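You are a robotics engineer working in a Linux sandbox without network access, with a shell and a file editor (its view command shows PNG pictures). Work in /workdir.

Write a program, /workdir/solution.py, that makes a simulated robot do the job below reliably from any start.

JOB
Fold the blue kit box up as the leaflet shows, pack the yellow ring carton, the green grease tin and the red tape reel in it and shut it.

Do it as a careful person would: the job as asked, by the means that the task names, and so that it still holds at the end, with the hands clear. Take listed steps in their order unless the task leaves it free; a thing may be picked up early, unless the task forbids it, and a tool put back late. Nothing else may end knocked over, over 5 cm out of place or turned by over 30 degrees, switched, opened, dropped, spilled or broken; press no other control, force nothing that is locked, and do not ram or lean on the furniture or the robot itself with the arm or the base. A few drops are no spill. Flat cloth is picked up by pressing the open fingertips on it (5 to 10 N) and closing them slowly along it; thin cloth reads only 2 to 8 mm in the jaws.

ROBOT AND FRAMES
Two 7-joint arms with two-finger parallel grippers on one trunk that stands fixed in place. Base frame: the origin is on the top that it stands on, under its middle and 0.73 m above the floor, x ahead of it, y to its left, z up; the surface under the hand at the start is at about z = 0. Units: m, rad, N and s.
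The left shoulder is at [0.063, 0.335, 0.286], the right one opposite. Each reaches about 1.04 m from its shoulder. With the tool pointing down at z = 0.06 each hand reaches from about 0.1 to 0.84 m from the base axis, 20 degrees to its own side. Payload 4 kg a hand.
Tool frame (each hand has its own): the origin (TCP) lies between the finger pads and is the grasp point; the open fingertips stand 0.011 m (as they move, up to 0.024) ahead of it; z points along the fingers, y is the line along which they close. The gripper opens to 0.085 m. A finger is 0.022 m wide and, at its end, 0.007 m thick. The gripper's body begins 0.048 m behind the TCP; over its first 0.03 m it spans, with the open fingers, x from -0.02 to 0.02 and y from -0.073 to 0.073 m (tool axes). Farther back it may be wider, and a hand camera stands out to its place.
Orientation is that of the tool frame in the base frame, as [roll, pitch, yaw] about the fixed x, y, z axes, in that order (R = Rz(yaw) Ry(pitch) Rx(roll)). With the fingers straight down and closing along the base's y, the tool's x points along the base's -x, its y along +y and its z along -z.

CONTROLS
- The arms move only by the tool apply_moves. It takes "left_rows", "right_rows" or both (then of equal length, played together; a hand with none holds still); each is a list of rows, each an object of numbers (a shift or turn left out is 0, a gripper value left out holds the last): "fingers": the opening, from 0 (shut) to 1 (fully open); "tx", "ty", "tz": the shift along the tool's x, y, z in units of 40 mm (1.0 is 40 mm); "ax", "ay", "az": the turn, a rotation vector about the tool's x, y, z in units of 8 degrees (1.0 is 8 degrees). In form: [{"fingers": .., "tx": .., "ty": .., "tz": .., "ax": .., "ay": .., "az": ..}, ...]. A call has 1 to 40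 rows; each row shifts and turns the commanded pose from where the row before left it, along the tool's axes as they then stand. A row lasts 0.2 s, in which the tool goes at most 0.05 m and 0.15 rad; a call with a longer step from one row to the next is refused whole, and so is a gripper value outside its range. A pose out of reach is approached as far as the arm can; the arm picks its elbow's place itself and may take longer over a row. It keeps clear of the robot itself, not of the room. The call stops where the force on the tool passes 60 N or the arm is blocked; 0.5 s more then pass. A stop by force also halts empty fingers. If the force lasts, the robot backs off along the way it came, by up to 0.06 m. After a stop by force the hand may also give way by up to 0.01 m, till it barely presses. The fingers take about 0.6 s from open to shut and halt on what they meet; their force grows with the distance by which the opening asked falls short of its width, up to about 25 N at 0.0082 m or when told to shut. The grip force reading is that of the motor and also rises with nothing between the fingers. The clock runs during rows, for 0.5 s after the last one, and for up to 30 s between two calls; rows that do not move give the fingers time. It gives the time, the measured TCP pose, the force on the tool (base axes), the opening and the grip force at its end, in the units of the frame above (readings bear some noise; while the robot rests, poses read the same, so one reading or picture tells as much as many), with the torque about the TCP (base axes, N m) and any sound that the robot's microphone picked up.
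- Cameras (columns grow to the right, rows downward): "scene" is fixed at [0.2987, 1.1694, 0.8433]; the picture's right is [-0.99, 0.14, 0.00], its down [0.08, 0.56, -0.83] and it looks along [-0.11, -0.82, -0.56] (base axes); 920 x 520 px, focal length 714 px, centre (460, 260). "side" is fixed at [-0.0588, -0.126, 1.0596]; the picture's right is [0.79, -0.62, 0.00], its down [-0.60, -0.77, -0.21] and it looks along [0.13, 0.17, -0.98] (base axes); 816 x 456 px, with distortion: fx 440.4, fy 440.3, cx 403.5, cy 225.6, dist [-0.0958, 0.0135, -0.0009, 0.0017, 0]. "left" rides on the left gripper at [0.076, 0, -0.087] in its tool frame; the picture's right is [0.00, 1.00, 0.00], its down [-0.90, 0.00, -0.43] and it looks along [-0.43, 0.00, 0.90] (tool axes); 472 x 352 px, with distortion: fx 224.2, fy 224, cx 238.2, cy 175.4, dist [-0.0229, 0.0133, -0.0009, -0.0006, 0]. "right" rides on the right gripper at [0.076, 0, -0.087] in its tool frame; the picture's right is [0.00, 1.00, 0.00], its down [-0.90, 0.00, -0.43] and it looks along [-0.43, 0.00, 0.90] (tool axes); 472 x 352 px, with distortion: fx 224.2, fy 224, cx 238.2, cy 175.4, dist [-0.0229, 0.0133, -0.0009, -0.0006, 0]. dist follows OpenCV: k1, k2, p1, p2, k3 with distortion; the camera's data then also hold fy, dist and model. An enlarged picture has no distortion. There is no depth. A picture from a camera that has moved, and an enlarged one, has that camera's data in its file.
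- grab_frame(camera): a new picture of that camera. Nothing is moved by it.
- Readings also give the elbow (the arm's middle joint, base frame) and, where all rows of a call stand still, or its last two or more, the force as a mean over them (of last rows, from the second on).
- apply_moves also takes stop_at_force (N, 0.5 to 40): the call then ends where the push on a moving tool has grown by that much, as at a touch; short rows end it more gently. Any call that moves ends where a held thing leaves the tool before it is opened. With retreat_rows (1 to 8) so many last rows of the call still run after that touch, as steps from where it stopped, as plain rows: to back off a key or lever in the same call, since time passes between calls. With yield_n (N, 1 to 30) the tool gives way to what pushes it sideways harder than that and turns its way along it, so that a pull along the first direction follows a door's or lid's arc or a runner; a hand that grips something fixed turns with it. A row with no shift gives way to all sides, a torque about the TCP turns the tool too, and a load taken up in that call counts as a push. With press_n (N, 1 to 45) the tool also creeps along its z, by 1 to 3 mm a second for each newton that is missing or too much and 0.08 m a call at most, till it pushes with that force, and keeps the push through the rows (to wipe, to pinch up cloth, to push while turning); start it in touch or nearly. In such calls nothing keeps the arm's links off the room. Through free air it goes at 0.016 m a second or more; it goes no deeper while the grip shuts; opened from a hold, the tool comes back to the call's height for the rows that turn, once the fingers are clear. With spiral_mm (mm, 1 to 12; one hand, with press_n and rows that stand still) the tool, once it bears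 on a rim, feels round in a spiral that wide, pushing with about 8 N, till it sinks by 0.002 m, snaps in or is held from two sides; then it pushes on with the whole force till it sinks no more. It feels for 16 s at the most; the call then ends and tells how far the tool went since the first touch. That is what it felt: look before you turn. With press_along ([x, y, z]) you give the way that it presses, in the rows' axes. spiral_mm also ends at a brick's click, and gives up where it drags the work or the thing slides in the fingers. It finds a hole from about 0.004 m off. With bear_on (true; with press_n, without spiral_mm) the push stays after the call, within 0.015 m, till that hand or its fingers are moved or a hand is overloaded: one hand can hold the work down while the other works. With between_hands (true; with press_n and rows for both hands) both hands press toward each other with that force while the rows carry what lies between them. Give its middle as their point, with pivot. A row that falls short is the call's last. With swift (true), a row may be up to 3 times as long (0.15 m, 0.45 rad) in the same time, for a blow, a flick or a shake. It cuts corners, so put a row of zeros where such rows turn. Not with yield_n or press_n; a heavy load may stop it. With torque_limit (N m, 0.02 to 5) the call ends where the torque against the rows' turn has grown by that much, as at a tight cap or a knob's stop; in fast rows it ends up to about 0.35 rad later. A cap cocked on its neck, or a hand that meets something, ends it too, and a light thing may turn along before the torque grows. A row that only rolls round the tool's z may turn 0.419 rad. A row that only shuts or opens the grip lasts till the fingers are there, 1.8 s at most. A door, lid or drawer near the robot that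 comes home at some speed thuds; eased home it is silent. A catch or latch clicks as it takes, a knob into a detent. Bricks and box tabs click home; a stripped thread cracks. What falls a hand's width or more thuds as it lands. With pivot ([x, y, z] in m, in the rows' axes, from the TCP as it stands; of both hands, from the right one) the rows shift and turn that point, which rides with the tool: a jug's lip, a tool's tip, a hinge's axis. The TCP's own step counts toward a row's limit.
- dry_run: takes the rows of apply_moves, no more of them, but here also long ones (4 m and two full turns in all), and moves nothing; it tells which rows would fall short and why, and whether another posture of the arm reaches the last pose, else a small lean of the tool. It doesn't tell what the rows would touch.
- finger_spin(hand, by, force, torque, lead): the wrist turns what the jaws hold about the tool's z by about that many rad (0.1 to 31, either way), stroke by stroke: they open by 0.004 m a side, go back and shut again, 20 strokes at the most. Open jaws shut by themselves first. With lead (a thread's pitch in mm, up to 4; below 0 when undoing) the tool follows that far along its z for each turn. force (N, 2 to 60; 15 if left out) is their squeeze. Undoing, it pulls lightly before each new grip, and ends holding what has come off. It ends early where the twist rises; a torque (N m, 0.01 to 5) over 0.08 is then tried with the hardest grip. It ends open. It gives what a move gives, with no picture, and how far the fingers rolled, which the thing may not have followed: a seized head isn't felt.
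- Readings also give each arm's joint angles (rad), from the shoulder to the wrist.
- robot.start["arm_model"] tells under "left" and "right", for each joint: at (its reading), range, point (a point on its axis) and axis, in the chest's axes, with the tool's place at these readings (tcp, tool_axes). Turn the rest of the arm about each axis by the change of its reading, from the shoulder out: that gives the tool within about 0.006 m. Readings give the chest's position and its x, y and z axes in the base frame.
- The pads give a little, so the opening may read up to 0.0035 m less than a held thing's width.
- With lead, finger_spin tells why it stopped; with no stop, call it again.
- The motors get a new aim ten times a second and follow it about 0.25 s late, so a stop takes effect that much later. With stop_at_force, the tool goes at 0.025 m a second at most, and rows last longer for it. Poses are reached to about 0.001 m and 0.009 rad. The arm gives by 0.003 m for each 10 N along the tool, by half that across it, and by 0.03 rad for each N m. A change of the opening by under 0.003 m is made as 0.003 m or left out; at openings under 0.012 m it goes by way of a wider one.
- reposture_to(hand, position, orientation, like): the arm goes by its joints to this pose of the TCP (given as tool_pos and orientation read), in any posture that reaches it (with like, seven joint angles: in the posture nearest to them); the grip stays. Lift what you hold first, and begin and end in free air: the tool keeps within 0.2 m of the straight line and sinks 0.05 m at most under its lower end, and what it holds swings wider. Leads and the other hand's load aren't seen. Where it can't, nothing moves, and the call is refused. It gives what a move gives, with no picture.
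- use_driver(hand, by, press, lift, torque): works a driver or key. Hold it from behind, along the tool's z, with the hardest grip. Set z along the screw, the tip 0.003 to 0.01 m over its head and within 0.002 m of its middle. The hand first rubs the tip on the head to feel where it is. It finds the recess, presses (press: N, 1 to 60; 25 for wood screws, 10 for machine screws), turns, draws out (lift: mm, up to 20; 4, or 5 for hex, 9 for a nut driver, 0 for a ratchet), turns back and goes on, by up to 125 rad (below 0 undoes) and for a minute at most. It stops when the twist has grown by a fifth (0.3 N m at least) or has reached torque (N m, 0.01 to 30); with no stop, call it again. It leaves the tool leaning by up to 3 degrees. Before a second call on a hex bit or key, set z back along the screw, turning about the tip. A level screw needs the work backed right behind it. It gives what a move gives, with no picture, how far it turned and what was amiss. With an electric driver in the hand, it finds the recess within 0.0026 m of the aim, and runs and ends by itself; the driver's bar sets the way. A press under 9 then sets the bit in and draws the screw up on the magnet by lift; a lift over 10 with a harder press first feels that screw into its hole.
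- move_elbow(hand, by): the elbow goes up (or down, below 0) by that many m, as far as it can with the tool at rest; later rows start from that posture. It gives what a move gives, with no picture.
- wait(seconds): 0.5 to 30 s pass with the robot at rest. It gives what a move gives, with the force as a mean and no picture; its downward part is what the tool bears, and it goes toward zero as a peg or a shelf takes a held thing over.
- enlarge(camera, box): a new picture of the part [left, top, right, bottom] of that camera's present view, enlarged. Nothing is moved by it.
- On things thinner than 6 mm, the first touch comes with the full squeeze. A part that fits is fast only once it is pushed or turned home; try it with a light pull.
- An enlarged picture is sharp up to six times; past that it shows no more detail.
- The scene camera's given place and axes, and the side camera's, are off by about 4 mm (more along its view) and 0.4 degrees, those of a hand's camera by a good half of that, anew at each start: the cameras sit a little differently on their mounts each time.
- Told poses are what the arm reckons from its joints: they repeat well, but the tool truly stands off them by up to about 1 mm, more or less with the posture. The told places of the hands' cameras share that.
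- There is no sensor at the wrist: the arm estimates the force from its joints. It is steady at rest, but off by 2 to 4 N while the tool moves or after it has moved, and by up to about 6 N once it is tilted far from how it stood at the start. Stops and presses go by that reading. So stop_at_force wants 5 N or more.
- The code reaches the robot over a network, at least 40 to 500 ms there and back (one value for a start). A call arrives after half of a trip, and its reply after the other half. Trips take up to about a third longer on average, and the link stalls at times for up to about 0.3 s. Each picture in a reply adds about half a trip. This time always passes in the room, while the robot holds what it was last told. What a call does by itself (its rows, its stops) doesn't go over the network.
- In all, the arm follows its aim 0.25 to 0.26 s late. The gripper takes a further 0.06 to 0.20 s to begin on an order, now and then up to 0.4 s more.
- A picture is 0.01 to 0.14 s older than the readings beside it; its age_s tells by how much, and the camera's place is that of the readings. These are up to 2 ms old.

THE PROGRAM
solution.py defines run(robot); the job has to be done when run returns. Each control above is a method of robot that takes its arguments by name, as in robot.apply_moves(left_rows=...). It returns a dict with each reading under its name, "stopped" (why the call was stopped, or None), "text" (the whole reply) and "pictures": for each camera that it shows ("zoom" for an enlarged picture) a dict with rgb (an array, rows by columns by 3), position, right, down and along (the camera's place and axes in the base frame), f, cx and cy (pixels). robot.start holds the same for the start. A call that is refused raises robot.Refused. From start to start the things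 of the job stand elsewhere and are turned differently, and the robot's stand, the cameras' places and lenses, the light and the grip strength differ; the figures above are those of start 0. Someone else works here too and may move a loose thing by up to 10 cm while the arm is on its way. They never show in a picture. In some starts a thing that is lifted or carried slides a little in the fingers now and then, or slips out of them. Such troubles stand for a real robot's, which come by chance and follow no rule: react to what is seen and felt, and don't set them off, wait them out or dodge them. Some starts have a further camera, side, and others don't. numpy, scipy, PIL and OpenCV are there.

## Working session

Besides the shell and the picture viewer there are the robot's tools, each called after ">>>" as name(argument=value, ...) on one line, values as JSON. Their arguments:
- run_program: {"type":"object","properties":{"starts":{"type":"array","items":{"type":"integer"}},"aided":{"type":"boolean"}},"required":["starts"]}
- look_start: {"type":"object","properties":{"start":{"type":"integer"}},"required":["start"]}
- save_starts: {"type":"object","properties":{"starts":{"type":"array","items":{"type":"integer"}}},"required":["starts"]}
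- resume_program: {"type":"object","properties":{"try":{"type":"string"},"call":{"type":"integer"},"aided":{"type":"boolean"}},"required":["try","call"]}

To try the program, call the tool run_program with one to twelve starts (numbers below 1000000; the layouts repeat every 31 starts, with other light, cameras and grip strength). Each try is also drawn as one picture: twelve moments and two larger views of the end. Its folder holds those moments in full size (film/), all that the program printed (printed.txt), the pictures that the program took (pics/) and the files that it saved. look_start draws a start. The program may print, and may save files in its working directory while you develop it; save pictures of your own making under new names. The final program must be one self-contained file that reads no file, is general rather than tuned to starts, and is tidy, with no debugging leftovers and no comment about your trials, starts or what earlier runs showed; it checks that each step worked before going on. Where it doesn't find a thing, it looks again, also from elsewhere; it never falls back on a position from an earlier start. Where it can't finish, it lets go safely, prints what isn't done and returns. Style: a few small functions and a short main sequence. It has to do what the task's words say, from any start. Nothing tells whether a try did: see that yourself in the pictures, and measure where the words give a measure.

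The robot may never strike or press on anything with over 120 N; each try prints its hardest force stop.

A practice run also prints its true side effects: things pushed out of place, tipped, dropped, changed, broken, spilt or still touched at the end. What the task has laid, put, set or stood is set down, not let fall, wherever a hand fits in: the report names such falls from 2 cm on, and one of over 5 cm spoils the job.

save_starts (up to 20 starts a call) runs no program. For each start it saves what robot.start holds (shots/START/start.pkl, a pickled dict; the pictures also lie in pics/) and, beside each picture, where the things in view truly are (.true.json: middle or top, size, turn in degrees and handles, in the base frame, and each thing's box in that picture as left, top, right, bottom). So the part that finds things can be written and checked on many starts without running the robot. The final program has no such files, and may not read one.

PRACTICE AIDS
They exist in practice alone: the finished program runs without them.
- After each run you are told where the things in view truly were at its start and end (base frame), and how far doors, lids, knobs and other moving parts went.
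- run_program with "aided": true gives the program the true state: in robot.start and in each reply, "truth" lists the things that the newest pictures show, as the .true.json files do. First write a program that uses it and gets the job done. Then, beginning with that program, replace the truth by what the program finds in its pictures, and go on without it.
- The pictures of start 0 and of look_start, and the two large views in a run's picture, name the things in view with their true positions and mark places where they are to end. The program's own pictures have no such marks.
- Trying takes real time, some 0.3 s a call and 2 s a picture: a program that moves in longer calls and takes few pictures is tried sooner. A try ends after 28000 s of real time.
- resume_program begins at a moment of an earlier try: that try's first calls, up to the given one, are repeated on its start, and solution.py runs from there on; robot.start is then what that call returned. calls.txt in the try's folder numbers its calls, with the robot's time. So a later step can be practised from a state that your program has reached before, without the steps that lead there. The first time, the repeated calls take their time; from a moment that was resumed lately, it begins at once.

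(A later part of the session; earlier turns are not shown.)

>>> run_program(starts=[218,219,229,230,231,232,233,234,235,236], aided=true)

```text
start 218: the program ran to its end; ended at 745 s after 329 calls; force stops 0; side effects: none; picture: runs/127_start218/film.png
truly, at the start (base frame, m): blue kit box middle [0.257, -0.273, 0.002], turned -128.0 degrees; yellow ring carton middle [0.01, -0.135, 0.009], turned 41.0 degrees; blue kit box inside top [0.258, -0.274, 0.003], turned -128.0 degrees; green grease tin middle [0.52, -0.548, 0.009], turned 113.0 degrees; red tape reel middle [0.379, -0.621, 0.009], turned 129.0 degrees; blue kit box lid middle [0.412, -0.394, 0.002], turned to 0.0 degrees (shut 90.0, open 0.0); blue kit box lid flap middle [0.484, -0.45, 0.002], turned to 0.0 degrees (shut 90.0, open 0.0); blue kit box right lid wing middle [0.358, -0.468, 0.002], turned to 0.0 degrees (shut 90.0, open 0.0); leaflet middle [0.423, -0.084, 0.133], turned -49.0 degrees; blue kit box left lid wing middle [0.471, -0.323, 0.002], turned to 0.0 degrees (shut 90.0, open 0.0); blue kit box back wall middle [0.336, -0.335, 0.002], turned to -0.0 degrees (shut 90.0, open 0.0); blue kit box right back ear middle [0.274, -0.414, 0.002], turned to 0.0 degrees (shut 90.0, open 0.0); blue kit box left back ear middle [0.398, -0.255, 0.002], turned to 0.0 degrees (shut 90.0, open 0.0); blue kit box right side middle [0.194, -0.353, 0.002], turned to 0.0 degrees (shut 90.0, open 0.0); blue kit box left side middle [0.319, -0.193, 0.002], turned to 0.0 degrees (shut 90.0, open 0.0); blue kit box left front ear middle [0.238, -0.13, 0.002], turned to 0.0 degrees (shut 90.0, open 0.0)
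truly, at the end (base frame, m): blue kit box middle [0.289, -0.285, 0.002], turned -155.0 degrees; yellow ring carton middle [0.304, -0.32, 0.012], turned 26.0 degrees; blue kit box inside top [0.29, -0.287, 0.003], turned -155.0 degrees; green grease tin middle [0.3, -0.253, 0.012], turned 152.0 degrees; red tape reel middle [0.242, -0.279, 0.012], turned -85.0 degrees; blue kit box back wall middle [0.324, -0.36, 0.021], turned to 86.8 degrees (shut 90.0, open 0.0); blue kit box left back ear middle [0.376, -0.331, 0.021], turned to 89.3 degrees (shut 90.0, open 0.0); blue kit box lid middle [0.292, -0.292, 0.04], turned to 93.3 degrees (shut 90.0, open 0.0); blue kit box right back ear middle [0.269, -0.382, 0.021], turned to 89.3 degrees (shut 90.0, open 0.0); blue kit box left lid wing middle [0.36, -0.257, 0.026], turned to 92.9 degrees (shut 90.0, open 0.0); blue kit box left side middle [0.363, -0.25, 0.021], turned to 89.8 degrees (shut 90.0, open 0.0); blue kit box right lid wing middle [0.223, -0.322, 0.026], turned to 96.1 degrees (shut 90.0, open 0.0); blue kit box right side middle [0.215, -0.32, 0.021], turned to 89.8 degrees (shut 90.0, open 0.0); blue kit box wall top middle [0.255, -0.214, 0.04], turned to 93.6 degrees (shut 90.0, open 0.0); blue kit box lid flap middle [0.259, -0.222, 0.025], turned to 85.9 degrees (shut 90.0, open 0.0); blue kit box inner wall middle [0.257, -0.218, 0.021], turned to 85.4 degrees (shut 90.0, open 0.0)
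truly, parts that move: blue kit box lid turns from 90 (shut) to 0 (open) degrees: 0 at the start, -0.5 to 93.3 on the way, 93.3 at the end; blue kit box lid flap turns from 90 (shut) to 0 (open) degrees: 0 at the start, 0 to 102.4 on the way, 85.9 at the end; blue kit box right lid wing turns from 90 (shut) to 0 (open) degrees: 0 at the start, 0 to 167.1 on the way, 96.1 at the end; blue kit box left lid wing turns from 90 (shut) to 0 (open) degrees: 0 at the start, 0 to 155.9 on the way, 92.9 at the end; blue kit box back wall turns from 90 (shut) to 0 (open) degrees: -0 at the start, -0.2 to 90.6 on the way, 86.8 at the end; blue kit box right back ear turns from 90 (shut) to 0 (open) degrees: 0 at the start, -42 to 90.1 on the way, 89.3 at the end; blue kit box left back ear turns from 90 (shut) to 0 (open) degrees: 0 at the start, -41.3 to 90 on the way, 89.3 at the end; blue kit box right side turns from 90 (shut) to 0 (open) degrees: 0 at the start, 0 to 149.2 on the way, 89.8 at the end
[29] ls L16/2>90   [46] move L4/13 [53] rs R7/13>91   [70] lbe L6/11>87,90   [82] rbe R4/13>88,91   [95] rfe R12/13>85,91   [109] lfe L14/1>86,90  >86,90   *leaflet moved 9* [129] move L3/12 [138] fw L6/10>89,94,85  clicks2 [163] llw R14/9>93   [186] rlw R14/6>96   [209] lf R10/11>58   [231] bw R2/12>26,-0   [243] pack carton L11/3 [262] pack tin R5/8 [281] pack reel R11/2 [301] shut L15/-0 ! lf 70/86; The box is folded, packed and shut.
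end 744s cpu 81

start 219: the program ran to its end; ended at 930 s after 407 calls; force stops 0; side effects: none; picture: runs/127_start219/film.png
truly, at the start (base frame, m): blue kit box middle [0.107, -0.17, 0.002], turned 164.0 degrees; yellow ring carton middle [0.179, 0.061, 0.009], turned -179.0 degrees; blue kit box inside top [0.107, -0.171, 0.003], turned 164.0 degrees; green grease tin middle [0.151, -0.65, 0.009], turned 105.0 degrees; red tape reel middle [0.276, -0.555, 0.009], turned -164.0 degrees; leaflet middle [0.437, -0.208, 0.133], turned -87.0 degrees; blue kit box left front ear middle [0.232, -0.098, 0.002], turned to 0.0 degrees (shut 90.0, open 0.0); blue kit box left lid wing middle [0.141, -0.387, 0.002], turned to 0.0 degrees (shut 90.0, open 0.0)
truly, at the end (base frame, m): blue kit box middle [0.244, -0.324, 0.002], turned 174.0 degrees; yellow ring carton middle [0.238, -0.365, 0.012], turned -6.0 degrees; blue kit box inside top [0.244, -0.326, 0.003], turned 174.0 degrees; green grease tin middle [0.273, -0.306, 0.012], turned -136.0 degrees; red tape reel middle [0.213, -0.299, 0.012], turned 28.0 degrees; blue kit box left back ear middle [0.294, -0.409, 0.021], turned to 89.2 degrees (shut 90.0, open 0.0); blue kit box lid middle [0.243, -0.331, 0.041], turned to 93.2 degrees (shut 90.0, open 0.0); blue kit box left lid wing middle [0.32, -0.338, 0.026], turned to 90.6 degrees (shut 90.0, open 0.0); blue kit box left side middle [0.325, -0.334, 0.021], turned to 89.5 degrees (shut 90.0, open 0.0); blue kit box back wall middle [0.235, -0.407, 0.021], turned to 86.7 degrees (shut 90.0, open 0.0); white wheel adapter middle [0.245, 0.35, 0.03], turned -20.0 degrees; leaflet middle [0.439, -0.207, 0.133], turned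 -88.0 degrees; blue kit box right back ear middle [0.176, -0.396, 0.021], turned to 89.3 degrees (shut 90.0, open 0.0); blue kit box wall top middle [0.253, -0.246, 0.04], turned to 93.4 degrees (shut 90.0, open 0.0); blue kit box left front ear middle [0.31, -0.253, 0.021], turned to 89.5 degrees (shut 90.0, open 0.0); blue kit box lid flap middle [0.252, -0.254, 0.025], turned to 85.9 degrees (shut 90.0, open 0.0)
truly, parts that move: blue kit box left front ear turns from 90 (shut) to 0 (open) degrees: 0 at the start, -38.3 to 91.1 on the way, 89.5 at the end; blue kit box left lid wing turns from 90 (shut) to 0 (open) degrees: 0 at the start, 0 to 163.4 on the way, 90.6 at the end; blue kit box lid flap turns from 90 (shut) to 0 (open) degrees: 0 at the start, 0 to 104.7 on the way, 85.9 at the end; blue kit box lid turns from 90 (shut) to 0 (open) degrees: 0 at the start, -0.6 to 93.2 on the way, 93.2 at the end; blue kit box left back ear turns from 90 (shut) to 0 (open) degrees: 0 at the start, -38.3 to 90.1 on the way, 89.2 at the end; blue kit box right lid wing turns from 90 (shut) to 0 (open) degrees: 0 at the start, 0 to 166.8 on the way, 96.2 at the end; blue kit box back wall turns from 90 (shut) to 0 (open) degrees: -0 at the start, -0.3 to 90.7 on the way, 86.7 at the end; blue kit box right back ear turns from 90 (shut) to 0 (open) degrees: 0 at the start, -41 to 91.8 on the way, 89.3 at the end
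[26] move L3/11 [33] ls L11/11>88   [55] move R5/6 [64] rs L7/9>90   [84] rfe L10/2>91,90   [97] rbe L30/0>92,90   [112] move L5/9 [122] lfe R9/12>88,89   [139] lbe L19/6>87,89   [155] move L5/10 [168] fw L10/8>89,94,85  clicks2 [193] llw R20/3>91   [213] set carton L4/13 [230] move R5/6 [238] rlw L8/9>96   [256] move L3/13 ! fw 97/89; [264] lf R14/5>59   *leaflet moved 2* [282] bw R16/-0>25,-0   [296] pack carton R3/12 [315] pack tin R6/10 [339] pack reel R7/6 [364] move R10/6 [372] move R9/2 [380] shut L9/11 The box is folded, packed and shut.
end 930s cpu 133

start 229: the program ran to its end; ended at 789 s after 392 calls; force stops 0; side effects: kit tape was dropped, not set down; red tape reel was let fall 7 cm into its place; picture: runs/127_start229/film.png
truly, at the start (base frame, m): blue kit box middle [0.229, -0.37, 0.002], turned -131.0 degrees; yellow ring carton middle [0.053, -0.154, 0.009], turned 156.0 degrees; blue kit box inside top [0.23, -0.371, 0.003], turned -131.0 degrees; green grease tin middle [0.611, -0.403, 0.009], turned -173.0 degrees; red tape reel middle [0.452, -0.687, 0.009], turned -151.0 degrees; leaflet middle [0.446, -0.026, 0.133], turned -49.0 degrees; blue kit box lid middle [0.377, -0.501, 0.002], turned to 0.0 degrees (shut 90.0, open 0.0); blue kit box left lid wing middle [0.44, -0.433, 0.002], turned to 0.0 degrees (shut 90.0, open 0.0); blue kit box lid flap middle [0.446, -0.561, 0.002], turned to 0.0 degrees (shut 90.0, open 0.0); blue kit box back wall middle [0.305, -0.437, 0.002], turned to -0.0 degrees (shut 90.0, open 0.0); blue kit box right lid wing middle [0.318, -0.571, 0.002], turned to 0.0 degrees (shut 90.0, open 0.0); blue kit box left back ear middle [0.371, -0.361, 0.002], turned to 0.0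 degrees (shut 90.0, open 0.0); blue kit box right back ear middle [0.238, -0.512, 0.002], turned to 0.0 degrees (shut 90.0, open 0.0); blue kit box left side middle [0.296, -0.294, 0.002], turned to 0.0 degrees (shut 90.0, open 0.0); blue kit box left front ear middle [0.219, -0.227, 0.002], turned to 0.0 degrees (shut 90.0, open 0.0); blue kit box right side middle [0.162, -0.446, 0.002], turned to 0.0 degrees (shut 90.0, open 0.0)
truly, at the end (base frame, m): blue kit box middle [0.291, -0.31, 0.002], turned -132.0 degrees; yellow ring carton middle [0.32, -0.336, 0.012], turned -132.0 degrees; blue kit box inside top [0.292, -0.311, 0.003], turned -132.0 degrees; green grease tin middle [0.286, -0.276, 0.012], turned 70.0 degrees; red tape reel middle [0.249, -0.328, 0.012], turned -119.0 degrees; blue kit box left front ear middle [0.271, -0.215, 0.021], turned to 89.5 degrees (shut 90.0, open 0.0); blue kit box wall top middle [0.232, -0.258, 0.04], turned to 93.4 degrees (shut 90.0, open 0.0); blue kit box front wall middle [0.23, -0.255, 0.021], turned to 89.2 degrees (shut 90.0, open 0.0); blue kit box lid flap middle [0.238, -0.263, 0.025], turned to 85.7 degrees (shut 90.0, open 0.0); blue kit box inner wall middle [0.235, -0.26, 0.021], turned to 85.5 degrees (shut 90.0, open 0.0); blue kit box left side middle [0.345, -0.249, 0.021], turned to 89.5 degrees (shut 90.0, open 0.0); blue kit box left lid wing middle [0.344, -0.257, 0.026], turned to 97.7 degrees (shut 90.0, open 0.0); blue kit box lid middle [0.296, -0.315, 0.04], turned to 93.5 degrees (shut 90.0, open 0.0); leaflet middle [0.446, -0.026, 0.133], turned -49.0 degrees; blue kit box left back ear middle [0.389, -0.318, 0.021], turned to 89.2 degrees (shut 90.0, open 0.0); blue kit box right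 lid wing middle [0.244, -0.369, 0.026], turned to 97.3 degrees (shut 90.0, open 0.0)
truly, parts that move: blue kit box lid turns from 90 (shut) to 0 (open) degrees: 0 at the start, -0.7 to 93.5 on the way, 93.5 at the end; blue kit box left lid wing turns from 90 (shut) to 0 (open) degrees: 0 at the start, 0 to 164.3 on the way, 97.7 at the end; blue kit box lid flap turns from 90 (shut) to 0 (open) degrees: 0 at the start, 0 to 90 on the way, 85.7 at the end; blue kit box back wall turns from 90 (shut) to 0 (open) degrees: -0 at the start, -0.3 to 90.7 on the way, 86.8 at the end; blue kit box right lid wing turns from 90 (shut) to 0 (open) degrees: 0 at the start, 0 to 169.1 on the way, 97.3 at the end; blue kit box left back ear turns from 90 (shut) to 0 (open) degrees: 0 at the start, -40.3 to 94.5 on the way, 89.2 at the end; blue kit box right back ear turns from 90 (shut) to 0 (open) degrees: 0 at the start, -42 to 90.1 on the way, 89.3 at the end; blue kit box left side turns from 90 (shut) to 0 (open) degrees: 0 at the start, 0 to 145.2 on the way, 89.5 at the end
[26] ls L6/10>89   [44] move R3/14 [52] rs R8/13>91   [70] lfe L6/10>87,89   [83] rbe R8/12>88,91   [98] lbe R12/10>94,90   [111] rfe R13/8>82,91 mv6  [128] move R2/13 [137] fw L6/7>89,94,85  clicks2 [161] llw R17/4>9   [183] llw R13/10>98   [202] move L2/10 [211] rlw R6/12>98   [230] lf R7/10>39   [250] move L3/10 [258] bw R3/12>21,6   [271] pack carton L3/12 [290] pack tin R6/11 [311] pack reel R6/10 !LOST ; Trouble: the box is not as it was
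 !LOST ;[337] set reel R5/14 Trouble: the tape reel is not in the fingers
[368] shut L8/11 ! lf 70/86; The box is folded, packed and shut.
end 788s cpu 96

start 230: the program ran to its end; ended at 831 s after 350 calls; force stops 0; side effects: none; picture: runs/127_start230/film.png
truly, at the start (base frame, m): blue kit box middle [0.146, -0.13, 0.002], turned 173.0 degrees; yellow ring carton middle [0.074, 0.09, 0.009], turned 177.0 degrees; blue kit box inside top [0.146, -0.132, 0.003], turned 173.0 degrees; green grease tin middle [0.164, -0.601, 0.009], turned 61.0 degrees; red tape reel middle [0.316, -0.479, 0.009], turned -43.0 degrees; leaflet middle [0.44, -0.191, 0.133], turned -98.0 degrees; blue kit box left front ear middle [0.259, -0.04, 0.002], turned to 0.0 degrees (shut 90.0, open 0.0)
truly, at the end (base frame, m): blue kit box middle [0.26, 0.151, 0.002], turned 178.0 degrees; yellow ring carton middle [0.248, 0.114, 0.012], turned 178.0 degrees; blue kit box inside top [0.26, 0.15, 0.003], turned 178.0 degrees; green grease tin middle [0.3, 0.171, 0.012], turned -111.0 degrees; red tape reel middle [0.236, 0.175, 0.012], turned -76.0 degrees; leaflet middle [0.44, -0.191, 0.133], turned -98.0 degrees; white wheel adapter middle [0.295, 0.4, 0.03], turned -20.0 degrees; blue kit box wall top middle [0.263, 0.23, 0.04], turned to 94.7 degrees (shut 90.0, open 0.0); blue kit box left front ear middle [0.32, 0.228, 0.021], turned to 89.5 degrees (shut 90.0, open 0.0); blue kit box front wall middle [0.263, 0.233, 0.021], turned to 89.3 degrees (shut 90.0, open 0.0); blue kit box lid flap middle [0.263, 0.222, 0.025], turned to 85.9 degrees (shut 90.0, open 0.0); blue kit box inner wall middle [0.263, 0.226, 0.021], turned to 84.2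 degrees (shut 90.0, open 0.0); blue kit box right front ear middle [0.206, 0.232, 0.021], turned to 89.5 degrees (shut 90.0, open 0.0); blue kit box left lid wing middle [0.335, 0.144, 0.026], turned to 97.3 degrees (shut 90.0, open 0.0); blue kit box lid middle [0.26, 0.144, 0.04], turned to 93.3 degrees (shut 90.0, open 0.0); blue kit box left side middle [0.342, 0.148, 0.021], turned to 90.7 degrees (shut 90.0, open 0.0)
truly, parts that move: blue kit box left front ear turns from 90 (shut) to 0 (open) degrees: 0 at the start, -41.8 to 90 on the way, 89.5 at the end; blue kit box lid flap turns from 90 (shut) to 0 (open) degrees: 0 at the start, 0 to 107.6 on the way, 85.9 at the end; blue kit box left lid wing turns from 90 (shut) to 0 (open) degrees: 0 at the start, 0 to 170 on the way, 97.3 at the end; blue kit box lid turns from 90 (shut) to 0 (open) degrees: 0 at the start, -0.7 to 93.3 on the way, 93.3 at the end; blue kit box back wall turns from 90 (shut) to 0 (open) degrees: -0 at the start, -0.2 to 90.7 on the way, 86.8 at the end; blue kit box right lid wing turns from 90 (shut) to 0 (open) degrees: 0 at the start, 0 to 166.7 on the way, 93.6 at the end; blue kit box right side turns from 90 (shut) to 0 (open) degrees: 0 at the start, 0 to 146.6 on the way, 90.6 at the end; blue kit box right back ear turns from 90 (shut) to 0 (open) degrees: 0 at the start, -41.6 to 90.1 on the way, 89.3 at the end
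[26] ls R15/3>90   [43] move L3/14 [51] rs L13/5>90   [70] rbe L11/5>88,90   [81] rfe L17/0>88,90   [96] move R15/7 [104] lfe L10/3>89,91   [119] lbe L11/0>91,91   [132] move R3/13 [140] fw L5/13>89,95,84  clicks2 [167] llw R12/1>98   [187] move R2/11 [195] rlw R10/3>94   [214] lf L18/0>52   [234] bw R6/12>27,0   [248] move R3/12 [256] pack carton R25/1 (drift 131 short 1 @259) [276] pack tin R4/9 [299] pack reel R8/11 [321] shut L21/0 ! lf 70/86; The box is folded, packed and shut.
end 831s cpu 118

start 231: the program ran to its end; ended at 829 s after 408 calls; force stops 0; side effects: none; picture: runs/127_start231/film.png
truly, at the start (base frame, m): blue kit box middle [0.15, -0.143, 0.002], turned 176.0 degrees; yellow ring carton middle [0.14, 0.153, 0.009], turned -41.0 degrees; blue kit box inside top [0.15, -0.144, 0.003], turned 176.0 degrees; green grease tin middle [0.098, -0.57, 0.009], turned 134.0 degrees; red tape reel middle [-0.002, -0.47, 0.009], turned -51.0 degrees; leaflet middle [0.445, -0.283, 0.133], turned -97.0 degrees; blue kit box left front ear middle [0.257, -0.047, 0.002], turned to 0.0 degrees (shut 90.0, open 0.0); blue kit box left side middle [0.251, -0.149, 0.002], turned to 0.0 degrees (shut 90.0, open 0.0); blue kit box left back ear middle [0.244, -0.249, 0.002], turned to 0.0 degrees (shut 90.0, open 0.0); blue kit box front wall middle [0.156, -0.041, 0.002], turned to -0.0 degrees (shut 90.0, open 0.0)
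truly, at the end (base frame, m): blue kit box middle [0.258, -0.048, 0.002], turned 173.0 degrees; blue kit box inside top [0.258, -0.05, 0.003], turned 173.0 degrees; green grease tin middle [0.287, -0.027, 0.012], turned 109.0 degrees; leaflet middle [0.445, -0.283, 0.133], turned -97.0 degrees; white wheel adapter middle [0.295, 0.4, 0.03], turned -20.0 degrees; blue kit box left back ear middle [0.307, -0.133, 0.021], turned to 89.3 degrees (shut 90.0, open 0.0)
truly, parts that move: blue kit box left front ear turns from 90 (shut) to 0 (open) degrees: 0 at the start, -43.1 to 94 on the way, 89.5 at the end; blue kit box left side turns from 90 (shut) to 0 (open) degrees: 0 at the start, 0 to 145.4 on the way, 90.7 at the end; blue kit box left back ear turns from 90 (shut) to 0 (open) degrees: 0 at the start, -43.1 to 90.1 on the way, 89.3 at the end; blue kit box front wall turns from 90 (shut) to 0 (open) degrees: -0 at the start, -0 to 90.8 on the way, 89.3 at the end; blue kit box lid flap turns from 90 (shut) to 0 (open) degrees: 0 at the start, 0 to 105 on the way, 85.6 at the end; blue kit box left lid wing turns from 90 (shut) to 0 (open) degrees: 0 at the start, 0 to 165.5 on the way, 96.5 at the end; blue kit box lid turns from 90 (shut) to 0 (open) degrees: 0 at the start, -1.2 to 93.7 on the way, 93.7 at the end; blue kit box right lid wing turns from 90 (shut) to 0 (open) degrees: 0 at the start, 0 to 161.9 on the way, 93.6 at the end
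[23] ls R14/2 !LOST ; Trouble: the box is not as it was
[42] ls R16/1>92   [64] move L2/12 [73] rs L11/7>90   [91] rfe L12/0>91,90   [104] move L5/11 [113] lfe L3/13 ! y 117/113; ! y 117/114;>88,92   [126] rbe R7/7>90,90   [138] lbe R11/2>88,92   [153] fw L3/11>89,95,84  clicks2 [176] llw L14/3>97 mv6  [196] move L1/15 [204] rlw R11/6>94   [226] lf L10/7>54   [246] bw L13/6>26,-0   [261] pack carton R4/11 [281] pack tin R6/12 (drift 121 short 1 @284) [307] pack reel R12/12 Trouble: the tape reel is not in the fingers
 ! y 225/229;[345] pack reel R9/12 [365] move R3/11 [376] shut L12/6 The box is folded, packed and shut.
end 829s cpu 114

start 232: the program ran to its end; ended at 764 s after 328 calls; force stops 0; side effects: none; picture: runs/127_start232/film.png
truly, at the start (base frame, m): blue kit box middle [0.182, 0.123, 0.002], turned -177.0 degrees; yellow ring carton middle [0.303, 0.365, 0.009], turned -122.0 degrees; blue kit box inside top [0.182, 0.122, 0.003], turned -177.0 degrees; green grease tin middle [0.04, -0.179, 0.009], turned -93.0 degrees; red tape reel middle [0.27, -0.253, 0.009], turned -14.0 degrees; leaflet middle [0.524, 0.071, 0.133], turned -88.0 degrees; blue kit box left lid wing middle [0.283, -0.072, 0.002], turned to 0.0 degrees (shut 90.0, open 0.0); blue kit box left back ear middle [0.287, 0.027, 0.002], turned to 0.0 degrees (shut 90.0, open 0.0); blue kit box left front ear middle [0.279, 0.23, 0.002], turned to 0.0 degrees (shut 90.0, open 0.0); blue kit box lid middle [0.191, -0.074, 0.002], turned to 0.0 degrees (shut 90.0, open 0.0); blue kit box lid flap middle [0.195, -0.165, 0.002], turned to 0.0 degrees (shut 90.0, open 0.0); blue kit box back wall middle [0.187, 0.022, 0.002], turned to -0.0 degrees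 (shut 90.0, open 0.0); blue kit box left side middle [0.283, 0.128, 0.002], turned to 0.0 degrees (shut 90.0, open 0.0); blue kit box right lid wing middle [0.099, -0.08, 0.002], turned to 0.0 degrees (shut 90.0, open 0.0); blue kit box inner wall middle [0.176, 0.27, 0.002], turned to 0.0 degrees (shut 90.0, open 0.0); blue kit box wall top middle [0.177, 0.247, 0.002], turned to 0.0 degrees (shut 90.0, open 0.0)
truly, at the end (base frame, m): blue kit box middle [0.282, 0.158, 0.002], turned -178.0 degrees; blue kit box inside top [0.283, 0.157, 0.003], turned -178.0 degrees; green grease tin middle [0.301, 0.177, 0.012], turned -73.0 degrees; red tape reel middle [0.24, 0.183, 0.012], turned -106.0 degrees; white wheel adapter middle [0.295, 0.7, 0.03], turned -20.0 degrees
truly, parts that move: blue kit box left lid wing turns from 90 (shut) to 0 (open) degrees: 0 at the start, 0 to 165.6 on the way, 96.7 at the end; blue kit box left back ear turns from 90 (shut) to 0 (open) degrees: 0 at the start, -40.2 to 90.1 on the way, 89.3 at the end; blue kit box left front ear turns from 90 (shut) to 0 (open) degrees: 0 at the start, -40.2 to 90 on the way, 89.5 at the end; blue kit box lid turns from 90 (shut) to 0 (open) degrees: 0 at the start, -0.4 to 93 on the way, 93 at the end; blue kit box lid flap turns from 90 (shut) to 0 (open) degrees: 0 at the start, 0 to 103.2 on the way, 86.1 at the end; blue kit box back wall turns from 90 (shut) to 0 (open) degrees: -0 at the start, -0.3 to 90.7 on the way, 86.7 at the end; blue kit box left side turns from 90 (shut) to 0 (open) degrees: 0 at the start, 0 to 145.7 on the way, 89.9 at the end; blue kit box right lid wing turns from 90 (shut) to 0 (open) degrees: 0 at the start, 0 to 165.3 on the way, 93.9 at the end
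[23] ls R13/6>90   [44] move L2/15 [52] rs R12/6>90   [74] lbe R3/13>90,90   [86] rbe R6/10>91,90   [98] lfe L8/2>88,90   [111] rfe R17/7>85,90   [124] move R1/14 [132] fw R21/1>89,95,84  clicks2 [157] llw L14/1>98   [179] move R1/14 [187] rlw L6/12>94   [206] lf R9/5>58   [225] bw R5/14>27,-0   [241] pack carton L2/14 [258] pack tin L6/7 ! grease tin seen off 4;  [276] pack reel R9/8 [298] shut L14/11 ! lf 70/86; The box is folded, packed and shut.
end 764s cpu 79

start 233: the program ran to its end; ended at 706 s after 340 calls; force stops 0; side effects: none; picture: runs/127_start233/film.png
truly, at the start (base frame, m): blue kit box middle [0.271, -0.279, 0.002], turned -154.0 degrees; yellow ring carton middle [0.039, -0.187, 0.009], turned -133.0 degrees; blue kit box inside top [0.271, -0.28, 0.003], turned -154.0 degrees; green grease tin middle [0.536, -0.365, 0.009], turned 115.0 degrees; red tape reel middle [0.479, -0.619, 0.009], turned -101.0 degrees; blue kit box lid flap middle [0.399, -0.538, 0.002], turned to 0.0 degrees (shut 90.0, open 0.0); leaflet middle [0.474, -0.047, 0.133], turned -47.0 degrees; blue kit box lid middle [0.358, -0.456, 0.002], turned to 0.0 degrees (shut 90.0, open 0.0); blue kit box right lid wing middle [0.277, -0.499, 0.002], turned to 0.0 degrees (shut 90.0, open 0.0); blue kit box left lid wing middle [0.442, -0.417, 0.002], turned to 0.0 degrees (shut 90.0, open 0.0); blue kit box left front ear middle [0.316, -0.142, 0.002], turned to 0.0 degrees (shut 90.0, open 0.0); blue kit box back wall middle [0.316, -0.37, 0.002], turned to -0.0 degrees (shut 90.0, open 0.0); blue kit box right back ear middle [0.225, -0.414, 0.002], turned to 0.0 degrees (shut 90.0, open 0.0); blue kit box left side middle [0.361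, -0.234, 0.002], turned to 0.0 degrees (shut 90.0, open 0.0); blue kit box left back ear middle [0.406, -0.324, 0.002], turned to 0.0 degrees (shut 90.0, open 0.0); blue kit box front wall middle [0.226, -0.188, 0.002], turned to -0.0 degrees (shut 90.0, open 0.0)
truly, at the end (base frame, m): blue kit box middle [0.273, -0.279, 0.002], turned -131.0 degrees; yellow ring carton middle [0.304, -0.306, 0.012], turned -131.0 degrees; blue kit box inside top [0.275, -0.28, 0.003], turned -131.0 degrees; green grease tin middle [0.272, -0.241, 0.012], turned -173.0 degrees; red tape reel middle [0.237, -0.292, 0.012], turned -71.0 degrees; leaflet middle [0.474, -0.047, 0.133], turned -47.0 degrees
truly, parts that move: blue kit box lid flap turns from 90 (shut) to 0 (open) degrees: 0 at the start, 0 to 102.8 on the way, 86 at the end; blue kit box lid turns from 90 (shut) to 0 (open) degrees: 0 at the start, -0.3 to 93.1 on the way, 93.1 at the end; blue kit box right lid wing turns from 90 (shut) to 0 (open) degrees: 0 at the start, 0 to 166.4 on the way, 95.3 at the end; blue kit box left lid wing turns from 90 (shut) to 0 (open) degrees: 0 at the start, 0 to 165 on the way, 96.6 at the end; blue kit box left front ear turns from 90 (shut) to 0 (open) degrees: 0 at the start, -38.7 to 91.2 on the way, 89.5 at the end; blue kit box back wall turns from 90 (shut) to 0 (open) degrees: -0 at the start, -0.2 to 90.7 on the way, 86.8 at the end; blue kit box right back ear turns from 90 (shut) to 0 (open) degrees: 0 at the start, -41.4 to 90 on the way, 89.3 at the end; blue kit box left side turns from 90 (shut) to 0 (open) degrees: 0 at the start, 0 to 144.1 on the way, 89.4 at the end
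[27] ls L7/10>88   [44] move R2/15 [52] rs L9/9>90   [71] rfe L3/12>89,90   [84] lbe R6/8>85,89   [99] lfe L6/10>89,89  >89,89   [117] move R1/15 [125] rbe R7/13>89,90   [140] fw L6/7>89,94,85  clicks2 [167] rlw R11/13>95   [189] move R2/15 [197] llw L7/9>97   [217] lf R6/12>58   [236] bw R1/15>25,-0   [247] pack carton L4/11 [266] pack tin R5/9 [283] pack reel R9/8 [304] move L2/12 [312] shut L7/11 ! lf 59/86; The box is folded, packed and shut.
end 706s cpu 88

start 234: the program ran to its end; ended at 841 s after 360 calls; force stops 0; side effects: none; picture: runs/127_start234/film.png
truly, at the start (base frame, m): blue kit box middle [0.282, 0.291, 0.002], turned -176.0 degrees; yellow ring carton middle [0.094, 0.575, 0.009], turned 171.0 degrees; blue kit box inside top [0.282, 0.289, 0.003], turned -176.0 degrees; green grease tin middle [0.144, -0.191, 0.009], turned -84.0 degrees; red tape reel middle [0.154, -0.035, 0.009], turned -101.0 degrees; leaflet middle [0.51, 0.136, 0.133], turned -92.0 degrees; blue kit box lid flap middle [0.3, 0.003, 0.002], turned to 0.0 degrees (shut 90.0, open 0.0); blue kit box left lid wing middle [0.386, 0.097, 0.002], turned to 0.0 degrees (shut 90.0, open 0.0); blue kit box lid middle [0.295, 0.094, 0.002], turned to 0.0 degrees (shut 90.0, open 0.0); white wheel adapter middle [0.295, 0.8, 0.03], turned -20.0 degrees; blue kit box left front ear middle [0.377, 0.399, 0.002], turned to 0.0 degrees (shut 90.0, open 0.0); blue kit box inner wall middle [0.273, 0.437, 0.002], turned to 0.0 degrees (shut 90.0, open 0.0); blue kit box right lid wing middle [0.203, 0.086, 0.002], turned to 0.0 degrees (shut 90.0, open 0.0); blue kit box left back ear middle [0.389, 0.197, 0.002], turned to 0.0 degrees (shut 90.0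, open 0.0); blue kit box wall top middle [0.274, 0.415, 0.002], turned to 0.0 degrees (shut 90.0, open 0.0); blue kit box back wall middle [0.289, 0.19, 0.002], turned to -0.0 degrees (shut 90.0, open 0.0)
truly, at the end (base frame, m): blue kit box middle [0.309, 0.089, 0.002], turned -176.0 degrees; yellow ring carton middle [0.315, 0.049, 0.012], turned -177.0 degrees; blue kit box inside top [0.309, 0.087, 0.003], turned -176.0 degrees; green grease tin middle [0.329, 0.111, 0.012], turned -101.0 degrees; red tape reel middle [0.27, 0.103, 0.012], turned -146.0 degrees; leaflet middle [0.516, 0.136, 0.133], turned -91.0 degrees; blue kit box wall top middle [0.304, 0.167, 0.04], turned to 93.3 degrees (shut 90.0, open 0.0); blue kit box left front ear middle [0.361, 0.171, 0.021], turned to 89.5 degrees (shut 90.0, open 0.0); blue kit box front wall middle [0.304, 0.17, 0.021], turned to 89.2 degrees (shut 90.0, open 0.0); blue kit box lid flap middle [0.305, 0.159, 0.026], turned to 86.2 degrees (shut 90.0, open 0.0); blue kit box inner wall middle [0.304, 0.163, 0.021], turned to 85.6 degrees (shut 90.0, open 0.0)
truly, parts that move: blue kit box lid flap turns from 90 (shut) to 0 (open) degrees: 0 at the start, 0 to 104.7 on the way, 86.2 at the end; blue kit box left lid wing turns from 90 (shut) to 0 (open) degrees: 0 at the start, 0 to 168.1 on the way, 97.3 at the end; blue kit box lid turns from 90 (shut) to 0 (open) degrees: 0 at the start, -0.7 to 92.8 on the way, 92.8 at the end; blue kit box left front ear turns from 90 (shut) to 0 (open) degrees: 0 at the start, -37.9 to 91.1 on the way, 89.5 at the end; blue kit box inner wall turns from 90 (shut) to 0 (open) degrees: 0 at the start, 0 to 101 on the way, 85.6 at the end; blue kit box right lid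 wing turns from 90 (shut) to 0 (open) degrees: 0 at the start, 0 to 163.6 on the way, 95.2 at the end; blue kit box left back ear turns from 90 (shut) to 0 (open) degrees: 0 at the start, -37.9 to 90.1 on the way, 89.2 at the end; blue kit box wall top turns from 90 (shut) to 0 (open) degrees: 0 at the start, -0.1 to 93.7 on the way, 93.3 at the end
[22] move R3/12 !LOST x 277/283,y 132/197,yaw -170/-176; [32] rs R5/11>90   *leaflet moved 2* [49] move R5/12 [57] ls R10/9>88   *leaflet moved 4* [79] lbe R4/13>89,89   [94] move L2/13 [102] rfe L5/11>89,90   [113] rbe R9/8>90,90   [126] move L2/11 [135] lfe L4/14>88,89   [148] move R3/13 [157] fw L4/12>89,94,85  clicks2 [181] llw R9/7>98   [201] move L2/12 [211] rlw L9/2>95   [231] lf R8/3>59   [250] bw R6/9>25,-0   [263] pack carton L8/5 [288] pack tin L6/7 [308] pack reel R8/10 [330] shut L21/3 ! lf 70/86; The box is folded, packed and shut.
end 841s cpu 107

start 235: the program ran to its end; ended at 717 s after 368 calls; force stops 0; side effects: none; picture: runs/127_start235/film.png
truly, at the start (base frame, m): blue kit box middle [0.28, -0.336, 0.002], turned -170.0 degrees; yellow ring carton middle [0.125, -0.051, 0.009], turned -124.0 degrees; blue kit box inside top [0.28, -0.338, 0.003], turned -170.0 degrees; green grease tin middle [0.418, -0.666, 0.009], turned 174.0 degrees; red tape reel middle [0.543, -0.485, 0.009], turned 46.0 degrees; leaflet middle [0.498, -0.115, 0.133], turned -52.0 degrees; blue kit box lid flap middle [0.329, -0.621, 0.002], turned to 0.0 degrees (shut 90.0, open 0.0); blue kit box left lid wing middle [0.404, -0.518, 0.002], turned to 0.0 degrees (shut 90.0, open 0.0); blue kit box lid middle [0.313, -0.531, 0.002], turned to 0.0 degrees (shut 90.0, open 0.0);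 blue kit box left front ear middle [0.361, -0.218, 0.002], turned to 0.0 degrees (shut 90.0, open 0.0); blue kit box left back ear middle [0.396, -0.418, 0.002], turned to 0.0 degrees (shut 90.0, open 0.0); blue kit box right lid wing middle [0.223, -0.549, 0.002], turned to 0.0 degrees (shut 90.0, open 0.0); blue kit box back wall middle [0.297, -0.436, 0.002], turned to -0.0 degrees (shut 90.0, open 0.0); blue kit box inner wall middle [0.254, -0.192, 0.002], turned to 0.0 degrees (shut 90.0, open 0.0); blue kit box wall top middle [0.258, -0.214, 0.002], turned to 0.0 degrees (shut 90.0, open 0.0); blue kit box front wall middle [0.262, -0.237, 0.002], turned to -0.0 degrees (shut 90.0, open 0.0)
truly, at the end (base frame, m): blue kit box middle [0.313, -0.314, 0.002], turned -146.0 degrees; yellow ring carton middle [0.336, -0.349, 0.012], turned 35.0 degrees; blue kit box inside top [0.314, -0.315, 0.003], turned -146.0 degrees; green grease tin middle [0.318, -0.282, 0.012], turned -180.0 degrees; red tape reel middle [0.267, -0.316, 0.012], turned 92.0 degrees
truly, parts that move: blue kit box lid flap turns from 90 (shut) to 0 (open) degrees: 0 at the start, 0 to 100.4 on the way, 85.9 at the end; blue kit box left lid wing turns from 90 (shut) to 0 (open) degrees: 0 at the start, 0 to 156.2 on the way, 90.3 at the end; blue kit box lid turns from 90 (shut) to 0 (open) degrees: 0 at the start, -0.5 to 93.3 on the way, 93.3 at the end; blue kit box left front ear turns from 90 (shut) to 0 (open) degrees: 0 at the start, -21.6 to 91.2 on the way, 89.5 at the end; blue kit box left back ear turns from 90 (shut) to 0 (open) degrees: 0 at the start, -21.6 to 90.1 on the way, 89.2 at the end; blue kit box right lid wing turns from 90 (shut) to 0 (open) degrees: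 0 at the start, 0 to 168.2 on the way, 95.8 at the end; blue kit box back wall turns from 90 (shut) to 0 (open) degrees: -0 at the start, -0.2 to 90.7 on the way, 86.7 at the end; blue kit box inner wall turns from 90 (shut) to 0 (open) degrees: 0 at the start, 0 to 102 on the way, 87.2 at the end
[23] ls R7/11>85   [44] set reel R5/13 [62] move R3/15 [71] rs R8/11>91   [90] lfe L3/11>87,85  >87,85   [109] rbe R6/9>88,91  >88,91   [129] lbe R10/11>90,85   [144] rfe R21/12>88,91   [160] move R2/15 [168] fw L3/12>89,92,87  clicks2 [192] rlw R15/3>96   [213] llw R16/7>90   [236] lf R12/12>56   [256] bw R3/12>22,6   [269] set carton L16/2 [285] pack carton R3/15 [301] pack tin R3/11 [319] pack reel R4/9 [340] shut L8/12 ! lf 70/86; The box is folded, packed and shut.
end 717s cpu 82

start 236: the program ran to its end; ended at 810 s after 375 calls; force stops 0; side effects: none; picture: runs/127_start236/film.png
truly, at the start (base frame, m): blue kit box middle [0.081, -0.159, 0.002], turned -173.0 degrees; yellow ring carton middle [0.082, 0.14, 0.009], turned 101.0 degrees; blue kit box inside top [0.081, -0.16, 0.003], turned -173.0 degrees; green grease tin middle [0.24, -0.564, 0.009], turned -24.0 degrees; red tape reel middle [0.09, -0.592, 0.009], turned -161.0 degrees; leaflet middle [0.458, -0.293, 0.133], turned -87.0 degrees; blue kit box left side middle [0.181, -0.147, 0.002], turned to 0.0 degrees (shut 90.0, open 0.0); blue kit box left front ear middle [0.169, -0.045, 0.002], turned to 0.0 degrees (shut 90.0, open 0.0); blue kit box left lid wing middle [0.196, -0.346, 0.002], turned to 0.0 degrees (shut 90.0, open 0.0); blue kit box left back ear middle [0.193, -0.247, 0.002], turned to 0.0 degrees (shut 90.0, open 0.0); blue kit box lid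 flap middle [0.115, -0.445, 0.002], turned to 0.0 degrees (shut 90.0, open 0.0); blue kit box lid middle [0.104, -0.355, 0.002], turned to 0.0 degrees (shut 90.0, open 0.0)
truly, at the end (base frame, m): blue kit box middle [0.364, 0.218, 0.002], turned 164.0 degrees; yellow ring carton middle [0.351, 0.18, 0.012], turned -16.0 degrees; blue kit box inside top [0.363, 0.217, 0.003], turned 164.0 degrees; green grease tin middle [0.398, 0.23, 0.012], turned 68.0 degrees; red tape reel middle [0.337, 0.253, 0.012], turned -55.0 degrees; leaflet middle [0.458, -0.293, 0.133], turned -87.0 degrees
truly, parts that move: blue kit box left side turns from 90 (shut) to 0 (open) degrees: 0 at the start, 0 to 144.9 on the way, 89 at the end; blue kit box left front ear turns from 90 (shut) to 0 (open) degrees: 0 at the start, -39.5 to 90 on the way, 89.5 at the end; blue kit box left lid wing turns from 90 (shut) to 0 (open) degrees: 0 at the start, 0 to 168.2 on the way, 96.9 at the end; blue kit box left back ear turns from 90 (shut) to 0 (open) degrees: 0 at the start, -39.5 to 90 on the way, 89.2 at the end; blue kit box lid flap turns from 90 (shut) to 0 (open) degrees: 0 at the start, 0 to 104.1 on the way, 86.1 at the end; blue kit box lid turns from 90 (shut) to 0 (open) degrees: 0 at the start, -0.4 to 93 on the way, 93 at the end; blue kit box right lid wing turns from 90 (shut) to 0 (open) degrees: 0 at the start, 0 to 168 on the way, 96.9 at the end; blue kit box back wall turns from 90 (shut) to 0 (open) degrees: -0 at the start, -0.3 to 90.6 on the way, 86.7 at the end
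[24] move L3/11 !LOST x 208/184,yaw 168/179; [35] ls L10/8>89   [57] move L3/12 [69] rs L13/0>90   [87] rfe L10/6>91,90   [99] move L3/14 [107] lfe R3/10>90,89   [122] rbe R6/8>89,90   [137] move R1/13 [144] lbe R4/13>86,89   [157] fw R11/1>89,92,87  clicks2 [185] move L2/14 [193] rlw L7/7>97 mv5  [212] move L2/13 ! fw 97/89; [219] llw R7/5>98   [239] lf R12/2>56   [259] bw R9/12>26,-0   [271] pack carton R2/12 [292] pack tin R8/8 [316] pack reel R6/11 [340] move L1/13 [348] shut L9/11 ! lf 70/86; The box is folded, packed and shut.
end 810s cpu 124
```

```bash
cd /workdir && sed -n 309,370p runs/127_start229/calls.txt | cut -c1-170; sed -n 330,429p src/d_jobs.py
```

```text
309 644.0 s apply_moves
310 644.2 s grab_frame
311 644.4 s grab_frame
312 648.0 s apply_moves
313 650.3 s apply_moves
314 651.8 s apply_moves
315 651.9 s grab_frame
316 653.3 s apply_moves
317 655.0 s apply_moves
318 656.9 s apply_moves
319 658.5 s apply_moves
320 661.4 s apply_moves
321 663.8 s apply_moves
322 666.1 s apply_moves
323 667.9 s reposture_to
324 668.1 s grab_frame
325 668.4 s grab_frame
326 669.9 s apply_moves
327 671.1 s apply_moves
328 671.3 s grab_frame
329 671.6 s grab_frame
330 677.7 s apply_moves
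331 680.4 s apply_moves
332 683.0 s reposture_to
333 685.5 s apply_moves
334 685.6 s grab_frame
335 685.9 s grab_frame
336 686.1 s grab_frame
337 686.4 s grab_frame
338 690.3 s apply_moves
339 693.7 s apply_moves
340 695.5 s apply_moves
341 696.4 s apply_moves
342 697.7 s apply_moves
343 699.5 s apply_moves
344 701.2 s apply_moves
345 703.5 s apply_moves
346 704.8 s apply_moves
347 704.9 s grab_frame
348 705.1 s grab_frame
349 708.8 s apply_moves
350 711.2 s apply_moves
351 713.0 s reposture_to
352 715.3 s reposture_to
353 717.8 s apply_moves
354 719.2 s reposture_to
355 719.3 s grab_frame
356 719.5 s grab_frame
357 719.8 s grab_frame
358 720.1 s grab_frame
359 720.5 s grab_frame
360 720.8 s grab_frame
361 724.2 s apply_moves
362 726.9 s apply_moves
363 728.7 s reposture_to
364 731.3 s apply_moves
365 731.5 s grab_frame
366 731.7 s grab_frame
367 731.9 s grab_frame
368 732.2 s grab_frame
369 736.0 s apply_moves
370 739.4 s apply_moves
        """Flat card needs some 14 N, and an arm gives the more the farther out it reaches."""
        return poses if raised else shift(z=-np.maximum(2 + reach_out(p, WORKER, poses) ** 2 / 28000, 4.5)) @ poses

    def legs(p):
        if raised:
            slope = np.where(p.wall < 0, *(world.angles[name] for name in SIDES))
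            grip = (place(81.5 * p.wall, 0, 90 - 90 * p.wall) @ shift(15 * cos(slope), p.along, 16)
                    @ aim(90 * p.camera, 90 - slope, p.roll) @ shift(z=-tip(0)))
        else:
            grip = (place(p.x, p.y, p.yaw) @ shift(z=CARD + PAD_HALF_WIDTH * abs(sin(p.roll))) @ aim(0, p.roll)
                    @ shift(z=-tip(wide)))
        way = inverse(p.frame) @ box_way(world, target, p.share * np.linspace(0, 1, 13))
        near, above = shift(z=high) @ grip, shift(z=HOVER - 16 * bool(raised)) @ grip
        return [Leg(HELPER, passing, free_hand(p, HELPER), OPEN, FAST), Leg(WORKER, blocks, above, wide, FAST),
                partial(still_there, frame=p.frame), Leg(WORKER, (), near, wide, 25),
                Leg(WORKER, (), pressed(p, grip).repeat(3, 1), shut, 4),
                Leg(WORKER, (), pressed(p, way[:, 1:] @ grip), shut, 20),
                Leg(WORKER, (), (way[:, -1:] @ near).repeat(2, 1), wide, 25),
                Leg(WORKER, (), way[:, -1:] @ above, wide, FAST), partial(observe, moved_to=(p.frame @ way)[0, -1])]

    def taste(p):
        arrival = (inverse(p.frame) @ box_way(world, target, p.share))[:, 0]
        off_middle = p.along if raised else np.hypot(p.x, p.y - 40) / 2
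        return (25 * (1 - p.share) + (p.roll / 10) ** 2 + (off_middle / 35) ** 2
                + watching(p, apply(arrival, box_points(world.angles, 200)[::6])))

    ranges = ({"wall": raised, **stroke_ranges(45, 20)} if raised else
              {"x": (-30, 30), "y": (-40, 220), "yaw": (-200, 200), "roll": (-25, 25)})
    return Job("move the box", {"share": (0.2, 1), **ranges, **free_ranges(HELPER)}, legs, taste)


def item_job(world, name, title, ranges, goal, taste, packing):
    """Pick an item up and set it down at goal(p), a pose in the box's frame.

    In a tight spot the jaws may come askew to it, since it turns as they shut."""
    item = ITEMS[name]
    blocks = standing(world.angles) + [item_block(other, inverse(world.frame) @ world.item_pose(other))
                                       for other in world.packed]
    distant = [Block(into, half + 20, rounding) for into, half, rounding in blocks]
    skew = 0 if packing or item.round else 35
    wide, firm, loose = min(item.width + 30 + skew, OPEN), item.width - 7, item.width + 7
    in_hand = world.held and {"side": [world.worker],
                              "lean": [-np.degrees(np.arcsin(world.arms.pose[world.worker][2, 0]))]}

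    def legs(p):
        grip = (shift(z=4 + PAD_HALF_WIDTH * abs(sin(p.lean))) @ turn(Z, p.grip_yaw) @ aim(0, p.lean)
                @ shift(z=-tip(item.width)))
        source, target = inverse(p.frame) @ world.item_pose(name) @ turn(Z, p.skew), goal(p)

        def at(pose, heights, width, speed):
            return Leg(WORKER, blocks, pose @ shift(z=np.array(heights)) @ grip, width, speed)

        pick = [at(source, HOVER, wide, FAST), partial(item_still_there, name=name), at(source, 22, wide, FAST),
                at(source, 0, wide, 5)._replace(force_limit=15), at(source, (0, 0, 0), firm, 10),
                partial(take_hold, name=name), at(source, (10, HOVER), firm, 25), partial(take_hold, name=name)]
        return [Leg(HELPER, distant, free_hand(p, HELPER), OPEN, FAST), *([] if in_hand else pick),
                at(target, HOVER, firm, FREE_WAY), *[partial(still_there, frame=p.frame)] * packing,
                at(target, 42, firm, 20), at(target, 12, firm, 5)._replace(force_limit=15), at(target, -0.5, firm, 4),
                partial(put_down, name=name, pose=target[0, 0], packing=packing),
                at(target, (-0.5, -0.5), loose, 4), at(target, (20, HOVER), loose, 20),
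                partial(item_in_place, name=name)]

    turning = (-200, 200) if item.round else [0, 180]
    ranges = {"grip_yaw": turning, "put_yaw": turning, "lean": (-40, 40), "skew": (-skew, skew), **ranges,
              **free_ranges(HELPER), **(in_hand or {})}
    return Job(title, ranges, legs, lambda p: taste(p) + (p.lean / 15) ** 2 + (p.skew / 10) ** 2
               + watching(p, lifted(INSIDE, CARD)), name)


def pack_job(world, name):
    others = [item_block(other, place(*world.items[other][:3])) for other in world.packed]
    slot = np.array(SLOTS[name])

    def goal(p):
        return shift(z=CARD) @ place(p.x, p.y, p.put_yaw)

    def taste(p):
        rim = apply(goal(p), item_rim(name))
        spare = np.minimum(np.minimum(rim[..., :2] - INSIDE[0], INSIDE[1] - rim[..., :2]).min((-1, -2)),
                           gap_to_blocks(rim, 0, others) - 6)
        return 3 * np.maximum(-spare, 0) + (np.hypot(p.x - slot[0], p.y - slot[1]) / 5) ** 2 / (1 + 9 * len(others))

    return item_job(world, name, f"pack the {name}", {"x": (-45, 45), "y": (-40, 45)}, goal, taste, True)


def aside_job(world, name, frames):
    """Put an item down on bare table, well away from the box at each of these frames."""
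    outline = apply(frames, box_points(world.angles, 60)).reshape(-1, 3)[:, :2]
    others = np.array([world.item_pose(other)[:2, 3] for other in world.items if other != name])

    def taste(p):
        spot = np.c_[p.x, p.y]
        near_box, near_item = (length(spot[:, None] - points).min(1) for points in (outline, others))
        elbow_room = world.room.gap(lifted(spot, 110))
        spare = np.min([world.room.floor_gap(lifted(spot, 0)) - 50, elbow_room - 60, near_box - 70, near_item - 90], 0)
        return (2 * np.maximum(-spare, 0) + 0.1 * np.maximum(130 - near_box, 0) + 0.1 * np.maximum(170 - elbow_room, 0)
                + 0.01 * length(spot - frames[-1, :2, 3]))[:, None]

    return item_job(world, name, f"set the {name} aside", {"x": (-100, 750), "y": (-750, 750), "put_yaw": (-200, 200)},
                    lambda p: inverse(p.frame) @ place(p.x, p.y, p.put_yaw), taste, False)
```

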